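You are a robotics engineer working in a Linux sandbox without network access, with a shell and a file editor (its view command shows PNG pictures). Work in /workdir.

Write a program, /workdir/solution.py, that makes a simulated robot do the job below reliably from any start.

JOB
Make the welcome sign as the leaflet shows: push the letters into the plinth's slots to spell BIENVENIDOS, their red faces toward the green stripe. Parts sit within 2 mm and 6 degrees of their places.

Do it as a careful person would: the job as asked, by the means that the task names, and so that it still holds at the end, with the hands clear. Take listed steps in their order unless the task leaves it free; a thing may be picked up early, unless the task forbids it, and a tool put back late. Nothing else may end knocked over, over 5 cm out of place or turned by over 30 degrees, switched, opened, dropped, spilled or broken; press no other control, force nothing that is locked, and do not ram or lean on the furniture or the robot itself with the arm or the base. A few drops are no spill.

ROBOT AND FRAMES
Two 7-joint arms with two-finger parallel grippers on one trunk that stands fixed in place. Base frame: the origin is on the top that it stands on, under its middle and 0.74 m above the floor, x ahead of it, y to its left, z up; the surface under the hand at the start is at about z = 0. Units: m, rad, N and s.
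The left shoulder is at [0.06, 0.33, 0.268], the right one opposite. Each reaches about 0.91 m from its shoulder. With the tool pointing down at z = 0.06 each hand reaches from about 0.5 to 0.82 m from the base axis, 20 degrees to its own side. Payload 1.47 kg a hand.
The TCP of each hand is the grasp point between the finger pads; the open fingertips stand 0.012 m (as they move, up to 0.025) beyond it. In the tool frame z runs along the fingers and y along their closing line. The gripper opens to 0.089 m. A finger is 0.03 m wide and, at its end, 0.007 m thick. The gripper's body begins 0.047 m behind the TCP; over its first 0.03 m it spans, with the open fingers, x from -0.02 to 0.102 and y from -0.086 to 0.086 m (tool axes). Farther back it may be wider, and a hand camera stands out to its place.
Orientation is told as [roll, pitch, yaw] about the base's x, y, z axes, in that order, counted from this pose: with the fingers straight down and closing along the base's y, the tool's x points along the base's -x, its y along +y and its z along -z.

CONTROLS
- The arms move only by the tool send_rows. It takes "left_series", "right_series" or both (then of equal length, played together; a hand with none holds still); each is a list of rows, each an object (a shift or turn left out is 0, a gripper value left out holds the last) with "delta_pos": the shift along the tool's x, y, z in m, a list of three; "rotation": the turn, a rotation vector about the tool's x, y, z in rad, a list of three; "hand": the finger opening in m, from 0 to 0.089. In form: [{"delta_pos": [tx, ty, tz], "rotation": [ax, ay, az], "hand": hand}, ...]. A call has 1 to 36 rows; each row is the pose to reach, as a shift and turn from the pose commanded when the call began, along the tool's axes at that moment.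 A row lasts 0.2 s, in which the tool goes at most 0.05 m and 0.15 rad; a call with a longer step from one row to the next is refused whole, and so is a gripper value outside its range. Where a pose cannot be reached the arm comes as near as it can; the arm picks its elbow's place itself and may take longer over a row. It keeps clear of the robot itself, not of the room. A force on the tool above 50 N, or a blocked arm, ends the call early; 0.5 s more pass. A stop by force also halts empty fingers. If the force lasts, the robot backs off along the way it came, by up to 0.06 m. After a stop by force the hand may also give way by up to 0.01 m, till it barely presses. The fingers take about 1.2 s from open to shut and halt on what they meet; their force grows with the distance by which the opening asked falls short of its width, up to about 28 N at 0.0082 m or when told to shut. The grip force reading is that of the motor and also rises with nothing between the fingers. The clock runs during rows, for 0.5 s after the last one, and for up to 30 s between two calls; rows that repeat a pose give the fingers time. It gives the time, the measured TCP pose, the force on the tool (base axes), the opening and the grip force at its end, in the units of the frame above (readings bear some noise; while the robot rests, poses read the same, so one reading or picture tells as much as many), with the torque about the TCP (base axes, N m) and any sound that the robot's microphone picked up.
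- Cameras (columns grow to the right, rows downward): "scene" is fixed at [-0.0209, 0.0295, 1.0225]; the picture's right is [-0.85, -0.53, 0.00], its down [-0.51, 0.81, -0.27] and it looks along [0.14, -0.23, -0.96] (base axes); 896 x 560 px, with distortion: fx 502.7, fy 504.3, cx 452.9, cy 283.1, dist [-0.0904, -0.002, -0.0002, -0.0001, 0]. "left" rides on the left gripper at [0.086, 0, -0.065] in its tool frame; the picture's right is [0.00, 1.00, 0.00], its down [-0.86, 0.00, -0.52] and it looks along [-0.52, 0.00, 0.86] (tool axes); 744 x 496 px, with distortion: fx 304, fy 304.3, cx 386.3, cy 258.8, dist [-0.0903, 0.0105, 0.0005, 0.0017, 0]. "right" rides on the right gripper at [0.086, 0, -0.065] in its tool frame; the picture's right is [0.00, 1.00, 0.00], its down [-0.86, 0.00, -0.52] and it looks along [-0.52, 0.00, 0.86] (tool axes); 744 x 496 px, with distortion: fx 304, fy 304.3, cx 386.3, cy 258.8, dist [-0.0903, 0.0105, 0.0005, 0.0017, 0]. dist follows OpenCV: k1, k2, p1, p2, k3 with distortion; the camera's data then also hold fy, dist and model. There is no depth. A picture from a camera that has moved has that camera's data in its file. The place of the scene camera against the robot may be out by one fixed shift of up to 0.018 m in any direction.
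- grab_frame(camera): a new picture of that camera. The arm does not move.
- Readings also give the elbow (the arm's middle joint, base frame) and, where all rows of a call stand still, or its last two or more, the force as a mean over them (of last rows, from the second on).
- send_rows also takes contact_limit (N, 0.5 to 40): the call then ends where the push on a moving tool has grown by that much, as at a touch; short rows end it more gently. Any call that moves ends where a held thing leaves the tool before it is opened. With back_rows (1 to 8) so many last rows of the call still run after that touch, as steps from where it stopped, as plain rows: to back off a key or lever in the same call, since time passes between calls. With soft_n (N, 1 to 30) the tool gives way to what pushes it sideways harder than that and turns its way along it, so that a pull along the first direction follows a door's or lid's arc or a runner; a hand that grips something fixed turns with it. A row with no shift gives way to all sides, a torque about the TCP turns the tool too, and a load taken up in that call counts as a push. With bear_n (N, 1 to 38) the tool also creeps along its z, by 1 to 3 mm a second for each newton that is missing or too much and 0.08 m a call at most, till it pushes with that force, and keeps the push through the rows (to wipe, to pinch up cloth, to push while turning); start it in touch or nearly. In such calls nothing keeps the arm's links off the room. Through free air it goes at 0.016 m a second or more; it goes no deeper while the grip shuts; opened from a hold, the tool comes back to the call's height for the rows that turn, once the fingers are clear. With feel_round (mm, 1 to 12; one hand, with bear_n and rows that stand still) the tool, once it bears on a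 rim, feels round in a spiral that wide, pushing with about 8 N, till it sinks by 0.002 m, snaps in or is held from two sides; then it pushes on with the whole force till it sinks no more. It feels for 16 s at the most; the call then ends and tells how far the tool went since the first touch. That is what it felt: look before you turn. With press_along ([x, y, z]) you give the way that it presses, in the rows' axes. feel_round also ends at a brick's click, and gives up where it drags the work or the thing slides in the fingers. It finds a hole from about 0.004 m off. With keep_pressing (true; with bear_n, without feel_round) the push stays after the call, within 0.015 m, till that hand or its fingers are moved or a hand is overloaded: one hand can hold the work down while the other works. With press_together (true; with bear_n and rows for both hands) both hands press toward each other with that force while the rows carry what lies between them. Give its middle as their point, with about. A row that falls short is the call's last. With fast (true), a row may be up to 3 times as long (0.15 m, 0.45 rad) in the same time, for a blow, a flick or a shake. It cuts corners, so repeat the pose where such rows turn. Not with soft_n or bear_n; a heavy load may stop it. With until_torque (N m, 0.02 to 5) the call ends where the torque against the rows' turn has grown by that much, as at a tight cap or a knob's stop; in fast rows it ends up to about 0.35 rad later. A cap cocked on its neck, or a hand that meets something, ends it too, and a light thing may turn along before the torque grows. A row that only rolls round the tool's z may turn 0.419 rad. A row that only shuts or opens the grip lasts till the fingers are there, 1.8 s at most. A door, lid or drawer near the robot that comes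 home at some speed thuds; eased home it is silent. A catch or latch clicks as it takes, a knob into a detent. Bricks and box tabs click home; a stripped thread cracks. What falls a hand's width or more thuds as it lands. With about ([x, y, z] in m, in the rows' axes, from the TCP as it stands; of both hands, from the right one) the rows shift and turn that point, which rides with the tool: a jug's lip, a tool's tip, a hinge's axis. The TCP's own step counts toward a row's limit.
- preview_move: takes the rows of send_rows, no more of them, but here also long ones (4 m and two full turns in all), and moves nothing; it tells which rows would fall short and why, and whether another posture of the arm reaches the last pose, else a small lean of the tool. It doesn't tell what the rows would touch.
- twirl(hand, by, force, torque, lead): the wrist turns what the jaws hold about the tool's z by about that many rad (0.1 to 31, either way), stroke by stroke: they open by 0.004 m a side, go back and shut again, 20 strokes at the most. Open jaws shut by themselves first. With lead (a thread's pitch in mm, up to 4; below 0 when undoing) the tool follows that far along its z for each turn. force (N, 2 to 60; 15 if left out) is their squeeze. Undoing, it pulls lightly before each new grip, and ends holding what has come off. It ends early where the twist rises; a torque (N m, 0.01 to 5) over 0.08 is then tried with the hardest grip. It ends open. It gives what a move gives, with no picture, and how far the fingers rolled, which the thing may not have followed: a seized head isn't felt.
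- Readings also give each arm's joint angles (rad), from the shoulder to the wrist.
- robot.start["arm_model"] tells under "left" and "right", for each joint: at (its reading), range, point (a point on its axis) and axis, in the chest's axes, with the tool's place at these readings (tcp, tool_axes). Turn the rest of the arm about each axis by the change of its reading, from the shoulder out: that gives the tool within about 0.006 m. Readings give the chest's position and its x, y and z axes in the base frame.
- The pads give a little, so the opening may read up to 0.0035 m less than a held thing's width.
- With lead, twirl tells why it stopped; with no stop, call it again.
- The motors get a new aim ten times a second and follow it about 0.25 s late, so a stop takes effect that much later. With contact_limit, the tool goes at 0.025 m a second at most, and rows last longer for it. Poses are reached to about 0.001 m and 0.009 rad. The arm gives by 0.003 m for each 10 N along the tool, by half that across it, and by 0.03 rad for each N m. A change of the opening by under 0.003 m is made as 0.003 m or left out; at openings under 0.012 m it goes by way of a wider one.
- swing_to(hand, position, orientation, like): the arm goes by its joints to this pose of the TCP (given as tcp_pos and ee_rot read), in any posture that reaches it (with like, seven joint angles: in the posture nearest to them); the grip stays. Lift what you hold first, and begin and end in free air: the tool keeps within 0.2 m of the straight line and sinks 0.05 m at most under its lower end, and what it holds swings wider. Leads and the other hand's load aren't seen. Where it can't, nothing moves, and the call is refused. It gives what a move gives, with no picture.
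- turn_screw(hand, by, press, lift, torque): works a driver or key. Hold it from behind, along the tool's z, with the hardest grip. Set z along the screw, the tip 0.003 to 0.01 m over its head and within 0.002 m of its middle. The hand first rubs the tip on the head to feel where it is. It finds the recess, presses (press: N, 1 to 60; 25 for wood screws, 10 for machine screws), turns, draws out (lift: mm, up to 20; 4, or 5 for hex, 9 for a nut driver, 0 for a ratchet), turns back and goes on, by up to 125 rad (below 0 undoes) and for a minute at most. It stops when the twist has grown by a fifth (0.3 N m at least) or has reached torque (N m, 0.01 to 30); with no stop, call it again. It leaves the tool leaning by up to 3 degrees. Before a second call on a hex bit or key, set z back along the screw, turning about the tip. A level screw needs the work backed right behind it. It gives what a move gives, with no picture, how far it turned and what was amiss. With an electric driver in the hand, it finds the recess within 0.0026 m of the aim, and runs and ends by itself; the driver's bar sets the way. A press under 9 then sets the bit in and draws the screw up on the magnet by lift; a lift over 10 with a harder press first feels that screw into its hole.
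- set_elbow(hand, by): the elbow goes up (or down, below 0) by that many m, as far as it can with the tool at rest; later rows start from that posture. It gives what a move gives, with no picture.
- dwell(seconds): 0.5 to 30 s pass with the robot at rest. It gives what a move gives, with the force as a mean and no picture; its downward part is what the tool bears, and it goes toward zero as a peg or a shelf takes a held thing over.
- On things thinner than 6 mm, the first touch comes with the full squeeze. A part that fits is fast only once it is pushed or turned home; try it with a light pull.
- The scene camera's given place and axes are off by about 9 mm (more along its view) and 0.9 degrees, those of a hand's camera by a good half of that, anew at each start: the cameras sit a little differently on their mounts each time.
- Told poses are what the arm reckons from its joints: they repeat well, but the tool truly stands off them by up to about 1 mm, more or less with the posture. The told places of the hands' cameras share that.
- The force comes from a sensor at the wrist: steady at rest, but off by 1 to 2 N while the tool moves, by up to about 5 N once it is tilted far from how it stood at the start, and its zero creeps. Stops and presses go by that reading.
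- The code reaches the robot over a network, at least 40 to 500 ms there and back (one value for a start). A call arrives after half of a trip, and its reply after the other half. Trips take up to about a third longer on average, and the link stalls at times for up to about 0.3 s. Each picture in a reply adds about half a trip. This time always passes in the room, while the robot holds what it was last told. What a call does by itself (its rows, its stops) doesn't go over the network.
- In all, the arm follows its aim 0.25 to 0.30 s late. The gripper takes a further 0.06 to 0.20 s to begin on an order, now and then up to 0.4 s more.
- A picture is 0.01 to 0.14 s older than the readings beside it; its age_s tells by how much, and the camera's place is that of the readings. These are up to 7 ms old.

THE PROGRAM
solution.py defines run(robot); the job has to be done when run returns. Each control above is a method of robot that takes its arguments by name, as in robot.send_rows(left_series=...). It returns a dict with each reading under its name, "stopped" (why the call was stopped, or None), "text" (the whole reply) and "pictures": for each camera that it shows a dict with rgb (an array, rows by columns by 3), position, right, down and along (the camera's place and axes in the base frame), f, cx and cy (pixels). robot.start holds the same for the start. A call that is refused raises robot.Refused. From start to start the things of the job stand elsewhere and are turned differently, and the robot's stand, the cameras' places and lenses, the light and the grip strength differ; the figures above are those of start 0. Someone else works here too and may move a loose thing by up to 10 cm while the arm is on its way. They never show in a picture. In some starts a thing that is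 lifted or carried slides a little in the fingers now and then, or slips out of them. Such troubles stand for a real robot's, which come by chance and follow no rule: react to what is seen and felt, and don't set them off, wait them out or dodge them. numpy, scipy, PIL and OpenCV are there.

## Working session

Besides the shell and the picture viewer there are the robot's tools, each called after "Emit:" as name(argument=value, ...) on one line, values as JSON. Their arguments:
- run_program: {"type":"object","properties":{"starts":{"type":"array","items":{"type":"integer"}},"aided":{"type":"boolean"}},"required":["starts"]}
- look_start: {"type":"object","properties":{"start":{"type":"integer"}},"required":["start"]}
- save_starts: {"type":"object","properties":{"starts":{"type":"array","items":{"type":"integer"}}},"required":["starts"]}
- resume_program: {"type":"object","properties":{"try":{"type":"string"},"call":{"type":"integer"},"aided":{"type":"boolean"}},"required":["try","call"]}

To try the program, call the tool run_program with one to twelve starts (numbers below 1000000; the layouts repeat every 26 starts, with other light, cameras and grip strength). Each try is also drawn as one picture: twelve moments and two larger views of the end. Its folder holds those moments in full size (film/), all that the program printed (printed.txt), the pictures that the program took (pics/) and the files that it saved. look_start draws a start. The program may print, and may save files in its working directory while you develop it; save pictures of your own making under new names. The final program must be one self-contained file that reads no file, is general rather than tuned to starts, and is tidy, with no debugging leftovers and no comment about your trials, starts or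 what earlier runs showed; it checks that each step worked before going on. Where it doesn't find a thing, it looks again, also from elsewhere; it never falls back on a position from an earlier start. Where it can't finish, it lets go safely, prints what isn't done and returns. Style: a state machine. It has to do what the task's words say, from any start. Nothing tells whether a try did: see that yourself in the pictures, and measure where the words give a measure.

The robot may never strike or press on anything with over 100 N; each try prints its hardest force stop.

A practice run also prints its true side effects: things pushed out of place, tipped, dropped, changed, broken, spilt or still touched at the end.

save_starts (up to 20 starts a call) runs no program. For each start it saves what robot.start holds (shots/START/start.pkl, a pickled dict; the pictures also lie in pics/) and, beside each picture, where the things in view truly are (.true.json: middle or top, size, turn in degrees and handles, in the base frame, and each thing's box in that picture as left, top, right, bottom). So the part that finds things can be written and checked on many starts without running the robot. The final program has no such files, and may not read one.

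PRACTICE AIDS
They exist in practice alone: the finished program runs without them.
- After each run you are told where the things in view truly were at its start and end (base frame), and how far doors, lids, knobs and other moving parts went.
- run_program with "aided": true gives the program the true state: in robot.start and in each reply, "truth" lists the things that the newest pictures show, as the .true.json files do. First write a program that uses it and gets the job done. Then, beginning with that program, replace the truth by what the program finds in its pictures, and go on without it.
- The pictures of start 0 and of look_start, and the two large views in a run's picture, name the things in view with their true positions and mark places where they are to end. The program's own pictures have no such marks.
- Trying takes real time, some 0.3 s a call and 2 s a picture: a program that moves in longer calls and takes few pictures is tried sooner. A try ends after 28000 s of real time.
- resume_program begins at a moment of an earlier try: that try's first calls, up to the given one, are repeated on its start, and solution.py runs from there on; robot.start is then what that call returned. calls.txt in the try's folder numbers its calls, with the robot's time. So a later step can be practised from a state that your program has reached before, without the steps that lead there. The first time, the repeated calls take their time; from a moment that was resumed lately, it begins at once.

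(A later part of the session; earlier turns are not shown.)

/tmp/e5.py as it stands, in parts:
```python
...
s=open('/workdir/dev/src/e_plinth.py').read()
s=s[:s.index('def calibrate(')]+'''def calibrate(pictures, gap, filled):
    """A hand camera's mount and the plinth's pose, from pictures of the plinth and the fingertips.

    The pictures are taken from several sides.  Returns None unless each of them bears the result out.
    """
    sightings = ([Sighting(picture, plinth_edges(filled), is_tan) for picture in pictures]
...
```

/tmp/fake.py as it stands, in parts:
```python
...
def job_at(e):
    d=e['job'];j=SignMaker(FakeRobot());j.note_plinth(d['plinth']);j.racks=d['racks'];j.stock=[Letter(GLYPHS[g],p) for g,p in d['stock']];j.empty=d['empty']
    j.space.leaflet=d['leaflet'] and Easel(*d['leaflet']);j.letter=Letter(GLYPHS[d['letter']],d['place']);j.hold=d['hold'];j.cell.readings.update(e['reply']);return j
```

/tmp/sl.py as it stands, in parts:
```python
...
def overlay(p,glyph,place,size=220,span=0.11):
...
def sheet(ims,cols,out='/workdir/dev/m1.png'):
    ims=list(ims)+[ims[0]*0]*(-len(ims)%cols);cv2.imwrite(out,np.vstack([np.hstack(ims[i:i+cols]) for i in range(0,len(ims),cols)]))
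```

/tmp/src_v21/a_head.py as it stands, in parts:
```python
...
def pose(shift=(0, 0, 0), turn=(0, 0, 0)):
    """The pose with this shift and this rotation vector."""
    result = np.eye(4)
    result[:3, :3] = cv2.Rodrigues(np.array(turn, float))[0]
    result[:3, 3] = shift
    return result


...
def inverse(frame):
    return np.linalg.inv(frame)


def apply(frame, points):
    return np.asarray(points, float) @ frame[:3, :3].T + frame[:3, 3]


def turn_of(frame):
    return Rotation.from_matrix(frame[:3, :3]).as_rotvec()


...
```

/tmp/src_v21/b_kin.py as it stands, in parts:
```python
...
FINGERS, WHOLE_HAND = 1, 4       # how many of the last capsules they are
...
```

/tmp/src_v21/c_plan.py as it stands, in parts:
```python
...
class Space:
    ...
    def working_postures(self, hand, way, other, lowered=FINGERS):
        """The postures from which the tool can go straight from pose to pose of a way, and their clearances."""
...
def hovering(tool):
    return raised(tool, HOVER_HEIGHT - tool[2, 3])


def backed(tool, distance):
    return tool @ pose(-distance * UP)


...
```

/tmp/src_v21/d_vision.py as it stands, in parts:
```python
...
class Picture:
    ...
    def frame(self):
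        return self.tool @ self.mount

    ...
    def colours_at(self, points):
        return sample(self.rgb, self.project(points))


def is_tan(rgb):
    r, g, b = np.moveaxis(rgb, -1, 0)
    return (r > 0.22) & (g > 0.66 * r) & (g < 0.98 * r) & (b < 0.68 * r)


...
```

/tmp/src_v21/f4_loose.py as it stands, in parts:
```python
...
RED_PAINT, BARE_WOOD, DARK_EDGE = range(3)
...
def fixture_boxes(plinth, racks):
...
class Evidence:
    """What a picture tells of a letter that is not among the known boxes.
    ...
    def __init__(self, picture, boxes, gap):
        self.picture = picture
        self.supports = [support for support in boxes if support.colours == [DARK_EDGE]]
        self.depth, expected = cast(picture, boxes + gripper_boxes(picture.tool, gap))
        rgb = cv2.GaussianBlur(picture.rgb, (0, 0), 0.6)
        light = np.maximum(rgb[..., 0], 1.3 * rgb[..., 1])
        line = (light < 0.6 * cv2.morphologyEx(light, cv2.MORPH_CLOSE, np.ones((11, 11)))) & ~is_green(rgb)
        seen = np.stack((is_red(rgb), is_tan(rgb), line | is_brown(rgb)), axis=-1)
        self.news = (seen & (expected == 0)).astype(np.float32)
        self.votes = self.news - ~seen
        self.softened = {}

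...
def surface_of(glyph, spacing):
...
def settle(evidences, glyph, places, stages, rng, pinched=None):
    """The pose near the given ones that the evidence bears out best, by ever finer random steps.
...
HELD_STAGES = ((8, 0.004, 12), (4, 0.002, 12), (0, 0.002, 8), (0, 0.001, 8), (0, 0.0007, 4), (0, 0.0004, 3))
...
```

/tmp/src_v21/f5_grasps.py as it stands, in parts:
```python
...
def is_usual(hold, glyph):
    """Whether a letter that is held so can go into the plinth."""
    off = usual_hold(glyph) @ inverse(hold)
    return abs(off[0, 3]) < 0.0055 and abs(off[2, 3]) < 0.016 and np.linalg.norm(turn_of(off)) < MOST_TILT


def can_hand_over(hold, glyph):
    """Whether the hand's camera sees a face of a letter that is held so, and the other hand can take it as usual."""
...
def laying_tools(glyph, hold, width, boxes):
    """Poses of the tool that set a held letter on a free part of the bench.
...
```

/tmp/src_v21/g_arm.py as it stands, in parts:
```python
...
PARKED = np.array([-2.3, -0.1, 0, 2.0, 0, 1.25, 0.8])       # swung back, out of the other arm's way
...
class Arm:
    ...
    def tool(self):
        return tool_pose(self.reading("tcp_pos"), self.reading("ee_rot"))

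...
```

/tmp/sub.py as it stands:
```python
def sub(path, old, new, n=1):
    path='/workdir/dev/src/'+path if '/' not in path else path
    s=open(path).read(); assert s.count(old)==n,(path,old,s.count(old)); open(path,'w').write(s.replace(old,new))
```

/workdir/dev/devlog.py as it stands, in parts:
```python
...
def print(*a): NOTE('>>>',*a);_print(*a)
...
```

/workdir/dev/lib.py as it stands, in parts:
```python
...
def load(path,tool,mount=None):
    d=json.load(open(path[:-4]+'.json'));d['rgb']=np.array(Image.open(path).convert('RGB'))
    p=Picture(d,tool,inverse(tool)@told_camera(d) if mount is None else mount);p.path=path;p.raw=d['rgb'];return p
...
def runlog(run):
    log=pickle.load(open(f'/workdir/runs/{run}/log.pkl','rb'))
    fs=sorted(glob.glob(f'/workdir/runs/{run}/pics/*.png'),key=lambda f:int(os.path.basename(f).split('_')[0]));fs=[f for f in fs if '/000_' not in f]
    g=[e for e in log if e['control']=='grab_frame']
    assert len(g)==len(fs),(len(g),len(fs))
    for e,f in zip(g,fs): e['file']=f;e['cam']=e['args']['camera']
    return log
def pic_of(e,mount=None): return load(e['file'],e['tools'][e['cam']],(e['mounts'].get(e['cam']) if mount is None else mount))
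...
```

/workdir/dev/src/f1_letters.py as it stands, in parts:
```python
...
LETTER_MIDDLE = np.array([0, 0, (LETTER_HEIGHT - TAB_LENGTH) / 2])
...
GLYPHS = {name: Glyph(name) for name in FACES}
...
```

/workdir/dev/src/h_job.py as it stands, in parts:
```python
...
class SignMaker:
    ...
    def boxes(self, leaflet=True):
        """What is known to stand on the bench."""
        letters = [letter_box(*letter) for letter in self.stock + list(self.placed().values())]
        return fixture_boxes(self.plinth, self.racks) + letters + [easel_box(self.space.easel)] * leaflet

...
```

View /workdir/dev/m1.png

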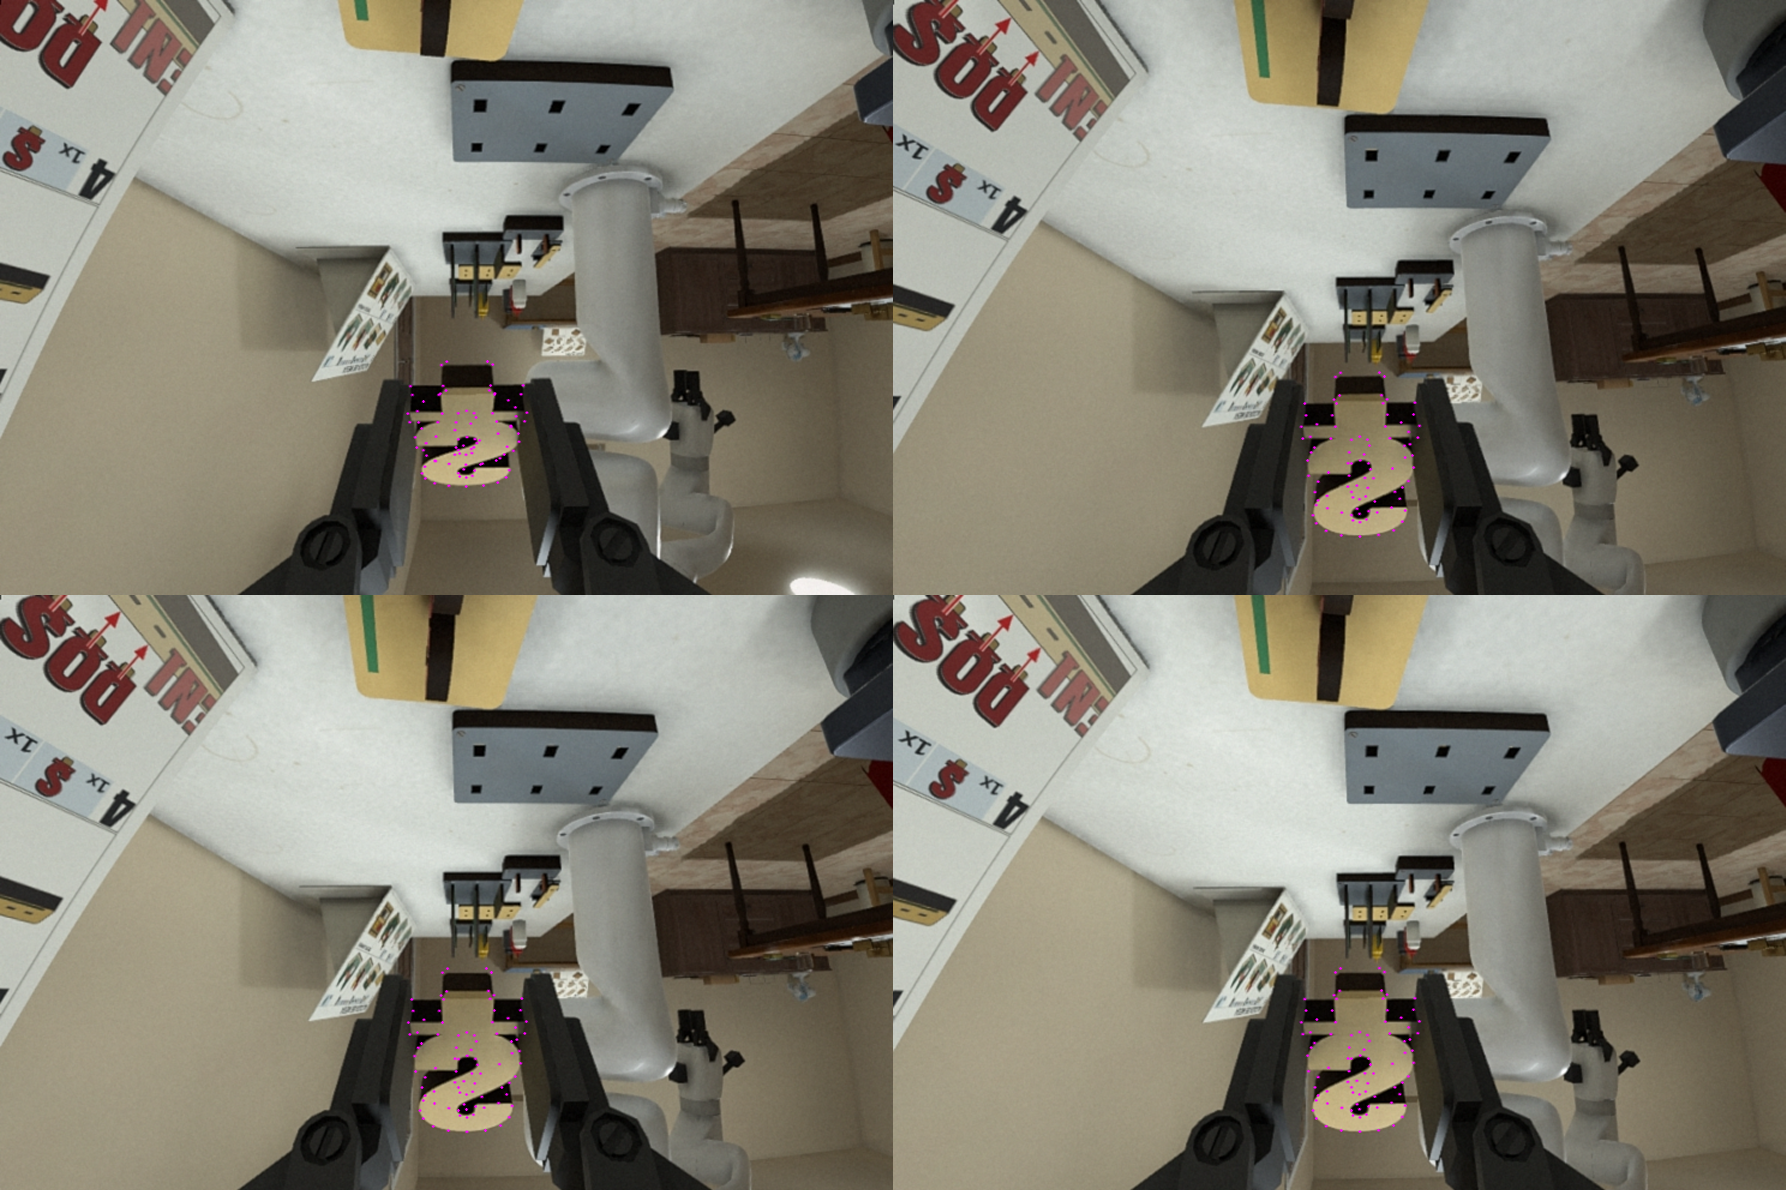

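```bash
cd /workdir/dev; cat /tmp/t51.py | head -30; cat > /tmp/b2.py <<'E'
exec(open('/workdir/dev/lib.py').read())
def NOTE(*a): pass
S=[]
for run in ['022_start118','022_start110','022_start112','021_start5','021_start15','020_start5','020_start15','019_start5','019_start10','019_start15','019_start24']:
    log=[e for e in runlog(run) if 'n' in e];k=0
    for e in log:
        j=e['job']
        if e['control']=='grab_frame' and j.get('hold') is not None and not is_usual(j['hold'],GLYPHS[j['letter']]) and can_hand_over(j['hold'],GLYPHS[j['letter']]) and k<6:
            S.append((run,{k:e[k] for k in('n','file','cam','tools','mounts','gaps','job')}));k+=1
pickle.dump(S,open('/tmp/held.pkl','wb'));print([(r,e['n'],e['job']['letter']) for r,e in S])
for r,e in S:
    p=pic_of(e);j=e['job'];g=GLYPHS[j['letter']];s=surface_of(g,0.003)
    P=p.tool@j['hold'];eye=apply(inverse(P),p.frame[:3,3]);m=(s.colours!=DARK_EDGE)&(s.areas@eye>0)
    c=p.colours_at(apply(P,s.points[m]));c=c[c[:,0]>0.25]
    print(r,e['n'],g.name,'back' if eye[1]>0 else 'red',np.median(c,0),np.percentile(c[:,2]/c[:,0],[10,50,90]))
E
python3 /tmp/b2.py
```

```text
exec(open('/tmp/sl.py').read())
log=runlog('020_start5')
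fs=[e for e in log if e.get('n') in (342,380,418)]
ims=[];rng=np.random.default_rng(0)
for e in fs:
    p=pic_of(e);j=e['job'];g=GLYPHS[j['letter']]
    B=fixture_boxes(j['plinth'],j['racks'])
    ev=Evidence(p,B,e['gaps']['right'])
    tr=[t for t in e['reply']['truth'] if 'letter' in t['name'] and t['centre'][2]>0.2][0]
    for off in (np.eye(4),pose((0.006,0,0.004),(0,0.2,0)),pose((-0.008,0,0.005),(0,-0.2,0))):
        place=p.tool@off@j['hold'];t=time.time()
        f=settle([ev],g,np.tile(place,(12,1,1)),HELD_STAGES,rng,p.tool[:3,1])
        print(f[1:],(apply(inverse(p.tool),apply(f.place,LETTER_MIDDLE))-apply(inverse(p.tool),tr['centre']))*1000,np.degrees(turn_of(inverse(p.tool)@f.place@inverse(j['hold']))),np.degrees(np.arccos(f.place[2,2])),tr['tilt'],time.time()-t)
        ims.append(overlay(p,g,f.place,300,0.09))
sheet(ims,3)
[('022_start118', 390, 'S'), ('022_start118', 439, 'S'), ('022_start118', 485, 'S'), ('022_start118', 524, 'S'), ('022_start118', 593, 'S'), ('022_start118', 632, 'S'), ('022_start110', 304, 'V'), ('021_start5', 251, 'V'), ('020_start5', 342, 'E'), ('020_start5', 380, 'E'), ('020_start5', 418, 'E'), ('020_start5', 456, 'E'), ('020_start5', 494, 'E'), ('020_start5', 532, 'E')]
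022_start118 390 S back [0.8666 0.7854 0.6263] [0.6799 0.7029 0.7255]
022_start118 439 S back [0.8361 0.752  0.5787] [0.6621 0.6847 0.7085]
022_start118 485 S back [0.8366 0.7483 0.5889] [0.6672 0.687  0.7152]
022_start118 524 S back [0.8336 0.7423 0.5838] [0.6679 0.6875 0.7146]
022_start118 593 S back [0.8372 0.7536 0.5823] [0.6621 0.6861 0.7097]
022_start118 632 S back [0.8442 0.7569 0.5959] [0.6639 0.6907 0.7172]
022_start110 304 V red [0.8025 0.4243 0.4232] [0.4909 0.5494 0.6236]
021_start5 251 V red [0.7995 0.4408 0.4427] [0.5139 0.5703 0.6295]
020_start5 342 E red [0.7039 0.4522 0.4402] [0.5633 0.5871 0.6662]
020_start5 380 E red [0.7927 0.4481 0.4492] [0.5495 0.5859 0.6359]
020_start5 418 E red [0.7814 0.4374 0.4411] [0.5396 0.5821 0.6358]
020_start5 456 E red [0.6828 0.4533 0.4383] [0.5613 0.5808 0.7176]
020_start5 494 E red [0.7863 0.4441 0.4417] [0.5427 0.578  0.629 ]
020_start5 532 E red [0.6663 0.4635 0.4493] [0.5539 0.595  0.7466]
```

```bash
cd /workdir/dev; python3 - <<'E'
exec(open('/tmp/sub.py').read())
sub('d_vision.py','''def is_tan(rgb):
    r, g, b = np.moveaxis(rgb, -1, 0)
    return (r > 0.22) & (g > 0.66 * r) & (g < 0.98 * r) & (b < 0.68 * r)
''','''def is_tan(rgb, palest=0.68):
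    r, g, b = np.moveaxis(rgb, -1, 0)
    return (r > 0.22) & (g > 0.66 * r) & (g < 0.98 * r) & (b < palest * r)
''')
sub('f4_loose.py','''        self.votes = self.news - ~seen
''','''        seen[..., BARE_WOOD] = is_tan(rgb, 0.82)        # wood with a sheen on it looks like the walls
        self.votes = self.news - ~seen
''')
E
cat > /tmp/b3.py <<'E'
exec(open('/tmp/sl.py').read())
def NOTE(*a): pass
ims=[];rng=np.random.default_rng(0)
for r,e in pickle.load(open('/tmp/held.pkl','rb'))[:10]:
    p=pic_of(e);j=e['job'];g=GLYPHS[j['letter']]
    ev=Evidence(p,fixture_boxes(j['plinth'],j['racks']),e['gaps'][e['cam']]);out=[]
    for off in (np.eye(4),pose((0.006,0,0.004),(0,0.15,0)),pose((-0.008,0,0.005),(0,-0.15,0))):
        place=p.tool@off@j['hold']
        f=settle([ev],g,np.tile(place,(12,1,1)),HELD_STAGES,rng,p.tool[:3,1])
        d=(apply(inverse(p.tool),apply(f.place,LETTER_MIDDLE))-apply(j['hold'],LETTER_MIDDLE))*1000
        out.append('%.0f %.2f [%.1f %.1f %.1f] %.1f°'%(*f[1:],*d,np.degrees(turn_of(inverse(p.tool)@f.place@inverse(j['hold'])))[1]))
    print(r,e['n'],' | '.join(out));ims.append(overlay(p,g,f.place,300,0.09))
sheet(ims,5)
E
python3 /tmp/b3.py
```

```text
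022_start118 390 2521 0.12 [3.8 0.1 -3.3] 1.6° | 2524 0.12 [4.3 -0.0 -3.8] 1.9° | 2519 0.12 [4.0 0.0 -3.5] 1.7°
022_start118 439 4106 0.08 [3.3 0.0 -2.5] 2.4° | 4084 0.08 [5.5 -0.1 -4.2] 3.7° | 4057 0.08 [1.3 -0.4 -1.1] 1.0°
022_start118 485 3757 0.07 [3.6 0.1 -2.7] 2.9° | 3740 0.08 [4.3 0.1 -3.2] 3.2° | 3747 0.08 [3.3 0.1 -2.5] 2.9°
022_start118 524 3848 0.07 [4.4 -0.1 -3.5] 3.4° | 3846 0.08 [3.7 0.0 -2.8] 3.2° | 3845 0.07 [4.6 -0.1 -3.6] 3.4°
022_start118 593 4012 0.08 [4.3 -0.2 -3.4] 2.9° | 4007 0.08 [4.4 -0.2 -3.5] 3.0° | 3932 0.07 [0.9 -0.3 -0.8] 0.7°
022_start118 632 3662 0.08 [3.6 0.0 -2.9] 2.7° | 3667 0.08 [4.6 -0.1 -3.7] 3.1° | 3664 0.08 [4.2 -0.0 -3.3] 3.0°
022_start110 304 5512 0.01 [0.8 -0.0 -0.9] -0.8° | 5513 0.02 [0.9 -0.1 -0.9] -0.6° | 5512 0.02 [1.0 -0.0 -1.0] -0.7°
021_start5 251 6463 0.02 [0.3 -0.1 0.1] -0.8° | 6466 0.02 [0.4 -0.1 -0.0] -0.7° | 6466 0.02 [0.4 -0.1 -0.1] -0.9°
020_start5 342 5636 0.05 [-0.6 -0.4 3.3] 1.2° | 5639 0.05 [-0.4 -0.4 3.2] 1.5° | 5640 0.05 [-0.1 -0.4 2.9] 1.5°
020_start5 380 5673 0.05 [-2.8 0.1 2.2] -0.4° | 5679 0.04 [-2.5 0.2 2.4] 0.4° | 5671 0.05 [-2.9 0.1 1.9] -1.1°
```

View /workdir/dev/m1.png

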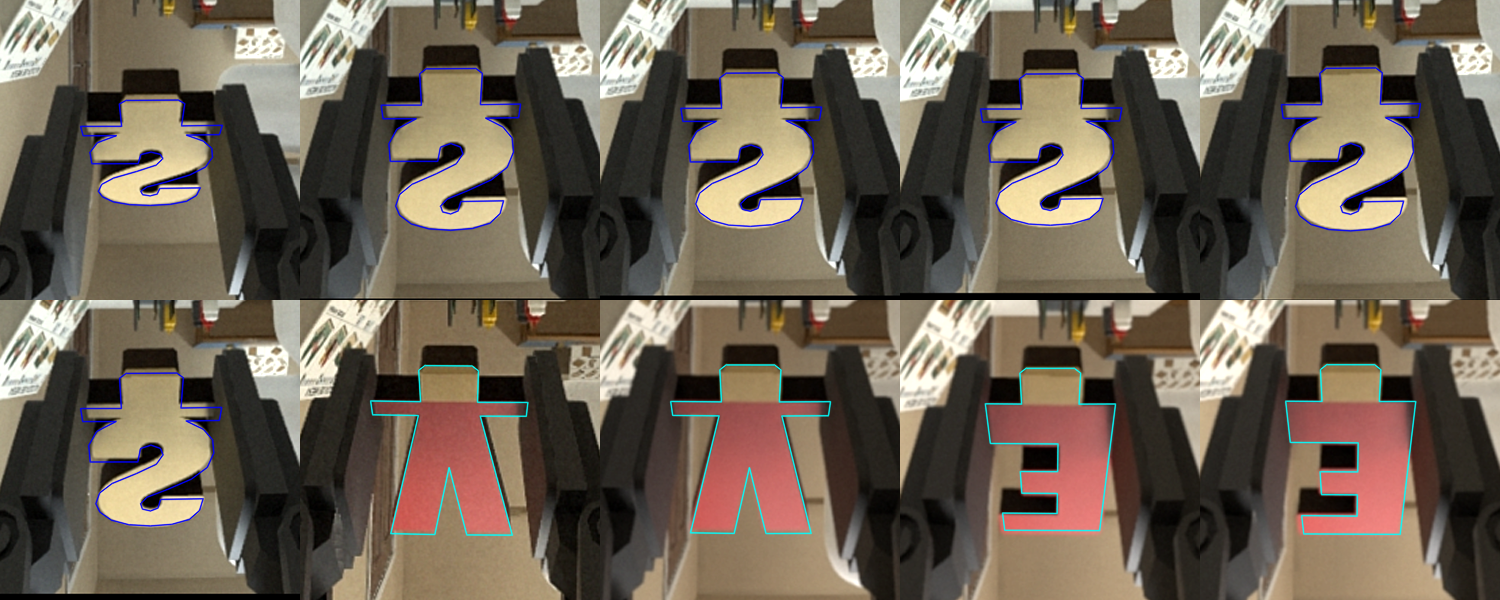

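```bash
cd /workdir/dev; cat /tmp/fake.py; cat > /tmp/b4.py <<'E'
exec(open('/tmp/fake.py').read())
log=[e for e in runlog('022_start116') if 'n' in e]
e=[e for e in log if e['n']==225][0];job=job_at(e);arm=job.arm=job.cell.arms['right']
print(job.hold)
T=list(laying_tools(job.letter.glyph,job.hold,arm.gap,job.boxes()));print(len(T))
for tool in T[:24]:
    o=[]
    for way in ((hovering(tool),),(hovering(tool),tool),(hovering(tool), tool, backed(tool, 0.05), hovering(backed(tool, 0.05)))):
        s,c=job.space.working_postures('right',way,PARKED,WHOLE_HAND);o.append((len(s),round(c.max(),4) if len(c) else 0))
    print(tool[:3,3],tool[:3,2],o)
E
python3 /tmp/b4.py; sed -n 1,60p src/b_kin.py
```

```text
class FakeRobot:
    class Refused(Exception): pass
    def __init__(s):
        s.start={}
        for h in HANDS:
            T=tool_at(h,PARKED);s.start.update({h+'_tcp_pos':T[:3,3],h+'_ee_rot':Rotation.from_matrix(T[:3,:3]@TOOL_DOWN).as_euler('xyz'),h+'_joint angles':PARKED,h+'_finger_gap':0.03})
def job_for(s):
    j=SignMaker(FakeRobot());d=s['es'][0]['job'];j.note_plinth(d['plinth']);j.racks=d['racks'];j.stock=[Letter(GLYPHS[g],p) for g,p in d['stock']];j.empty=list(range(min(d['filled'],10),11))
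    j.space.leaflet=Easel(leaflet_of(s),0.215);return j
def job_at(e):
    d=e['job'];j=SignMaker(FakeRobot());j.note_plinth(d['plinth']);j.racks=d['racks'];j.stock=[Letter(GLYPHS[g],p) for g,p in d['stock']];j.empty=d['empty']
    j.space.leaflet=d['leaflet'] and Easel(*d['leaflet']);j.letter=Letter(GLYPHS[d['letter']],d['place']);j.hold=d['hold'];j.cell.readings.update(e['reply']);return j
# ---------------------------------------------------------------------------------------------
# The arms' kinematics and shape.  The left arm is the mirror image of the right one.
# ---------------------------------------------------------------------------------------------

SHOULDER = np.array([0.06, -0.33, 0.268])
MIRROR = np.diag([1.0, -1.0, 1.0, 1.0])
UPPER_ARM = (0.0525, 0.293)
FOREARM = (0.0775, 0.3425)
WRIST = (0.076, 0.097)
FLANGE_TO_TCP = 0.15
JOINT_LOW = np.array([-3.054, -2.024, -3.054, 0.45, -3.054, -1.658, -3.054])
JOINT_HIGH = np.array([3.054, 2.059, 3.054, 3.159, 3.054, 3.106, 3.054])
LINKS = [pose(shift, (quarters * np.pi / 2, 0, 0)) for shift, quarters in (
    ((0, 0, SHOULDER[2]), 0), ((0, 0, 0), -1), ((0, -UPPER_ARM[1], 0), 1), ((UPPER_ARM[0], 0, 0), 1),
    ((FOREARM[0], -FOREARM[1], 0), 1), ((0, 0, 0), 1), ((*WRIST, 0), -1))]
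TOOL = 8

# Capsules: the link's number, two points in the link's frame, the radius.
CAPSULES = np.array([
    (0, 0, 0, 0, 0, 0, 0.16, 0.046),
    (1, 0, 0, -0.11, 0, 0, 0, 0.046),
    (1, 0, -0.012, 0, 0, 0.04, 0, 0.048),
    (2, 0, 0, 0.07, 0, -0.125, 0.07, 0.048),
    (2, 0, -0.125, 0.07, 0, -0.125, 0, 0.048),
    (2, 0, -0.125, 0, 0, -0.19, 0, 0.044),
    (3, 0, 0, -0.1, 0.0525, 0, 0, 0.044),
    (3, 0.0525, 0.015, 0, 0.0525, -0.04, 0, 0.044),
    (4, 0, 0, 0.06, 0.0775, -0.085, 0.06, 0.04),
    (4, 0.0775, -0.085, 0.06, 0.0775, -0.085, 0, 0.042),
    (4, 0.0775, -0.085, 0, 0.0775, -0.16, 0, 0.04),
    (5, 0, 0, -0.17, 0, 0.055, -0.09, 0.033),
    (5, 0, 0.055, -0.09, 0, 0.055, 0, 0.033),
    (6, 0, 0, 0, 0.076, -0.01, 0, 0.04),
    (6, 0.076, -0.01, 0, 0.076, 0.07, 0, 0.04),
    (TOOL, 0, 0, -0.15, 0, 0, -0.08, 0.04),
    (TOOL, 0, -0.015, -0.08, 0, 0.015, -0.08, 0.038),
    (TOOL, 0.086, 0, -0.072, 0.04, 0, -0.125, 0.022),
    (TOOL, 0, 0, -0.03, 0, 0, 0.035, 0.035)])
CAPSULE_LINK = CAPSULES[:, 0].astype(int)
CAPSULE_RADIUS = CAPSULES[:, 7]
MOVING = slice(3, None)
FINGERS, WHOLE_HAND = 1, 4       # how many of the last capsules they are
OWN_PAIRS = np.array([(i, j) for i, a in enumerate(CAPSULE_LINK) for j, b in enumerate(CAPSULE_LINK)
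                      if a <= 3 and b >= 5 and b - a >= 3]).T
# The mast between the arms: foot, plate, pole and head.
MAST = np.array([
    (0, 0, 0, 0, 0, 0.06, 0.05),
    (0.05, 0, 0.1, -0.07, 0, 0.1, 0.03),
    (0, 0, 0.1, -0.12, 0, 0.7, 0.022),
    (-0.1, 0, 0.78, -0.11, 0, 0.78, 0.09)])


def link_frames(hand, joints):
    """The poses of base, links and tool, for each row of joint angles."""
    angles = np.array(joints, float).reshape(-1, 7)
    angles[:, 3] = np.pi - angles[:, 3]
    spins = np.tile(np.eye(4), (len(angles), 7, 1, 1))
    spins[..., 0, 0] = spins[..., 1, 1] = np.cos(angles)
    spins[..., 1, 0] = np.sin(angles)
    spins[..., 0, 1] = -spins[..., 1, 0]Traceback (most recent call last):
  File "/tmp/b4.py", line 2, in <module>
    log=[e for e in runlog('022_start116') if 'n' in e]
                    ^^^^^^
NameError: name 'runlog' is not defined
```

```bash
cd /workdir/dev; sed -i "1i exec(open('/workdir/dev/lib.py').read())" /tmp/b4.py; python3 /tmp/b4.py
```

```text
[[ 0.0266 -0.     -0.9996  0.0019]
 [ 0.     -1.     -0.      0.    ]
 [-0.9996 -0.     -0.0266  0.0179]
 [ 0.      0.      0.      1.    ]]
14
[0.3588 0.1981 0.0315] [-0.7025 -0.0808 -0.7071] [(0, 0), (0, 0), (0, 0)]
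[0.3434 0.199  0.0315] [-0.4396 -0.5539 -0.7071] [(0, 0), (0, 0), (0, 0)]
[0.3788 0.2181 0.0315] [-0.7025 -0.0808 -0.7071] [(0, 0), (0, 0), (0, 0)]
[0.3634 0.219  0.0315] [-0.4396 -0.5539 -0.7071] [(0, 0), (0, 0), (0, 0)]
[0.3788 0.2381 0.0315] [-0.7025 -0.0808 -0.7071] [(0, 0), (0, 0), (0, 0)]
[0.3634 0.239  0.0315] [-0.4396 -0.5539 -0.7071] [(0, 0), (0, 0), (0, 0)]
[0.389  0.2466 0.0315] [-0.5539  0.4396 -0.7071] [(0, 0), (0, 0), (0, 0)]
[0.3788 0.2581 0.0315] [-0.7025 -0.0808 -0.7071] [(0, 0), (0, 0), (0, 0)]
[0.3634 0.259  0.0315] [-0.4396 -0.5539 -0.7071] [(0, 0), (0, 0), (0, 0)]
[0.3519 0.2488 0.0315] [ 0.0808 -0.7025 -0.7071] [(0, 0), (0, 0), (0, 0)]
[0.389  0.2666 0.0315] [-0.5539  0.4396 -0.7071] [(0, 0), (0, 0), (0, 0)]
[0.3788 0.2781 0.0315] [-0.7025 -0.0808 -0.7071] [(0, 0), (0, 0), (0, 0)]
[0.3634 0.279  0.0315] [-0.4396 -0.5539 -0.7071] [(0, 0), (0, 0), (0, 0)]
[0.3519 0.2688 0.0315] [ 0.0808 -0.7025 -0.7071] [(0, 0), (0, 0), (0, 0)]
```

```bash
cd /workdir; ls; ls dev dev/src; wc -l dev/src/*; cat dev/build.sh
```

```text
__pycache__
dev
pics
runs
shots
solution.py
start0
dev:
base.py
build.sh
crop.py
dev_samples.py
devlog.py
exp1.py
exp2.py
exp3.py
exp4.py
exp5.py
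exp6.py
exp7.py
exp8.py
glyphs.pkl
kin.py
lib.py
m1.png
m2.png
m3.png
model.py
mont.py
ovl.py
src

dev/src:
a_head.py
b_kin.py
c_plan.py
d_vision.py
e_plinth.py
f1_letters.py
f2_racks.py
f3_hold.py
f4_loose.py
f5_grasps.py
g_arm.py
h_job.py
    83 dev/src/a_head.py
   143 dev/src/b_kin.py
   178 dev/src/c_plan.py
   192 dev/src/d_vision.py
   140 dev/src/e_plinth.py
    96 dev/src/f1_letters.py
    98 dev/src/f2_racks.py
    77 dev/src/f3_hold.py
   255 dev/src/f4_loose.py
   123 dev/src/f5_grasps.py
   164 dev/src/g_arm.py
   629 dev/src/h_job.py
  2178 total
#!/bin/bash
# usage: build.sh [extra files...]  -> solution.py
cd /workdir; cat dev/src/*.py "$@" > solution.py; python3 -m py_compile solution.py
```

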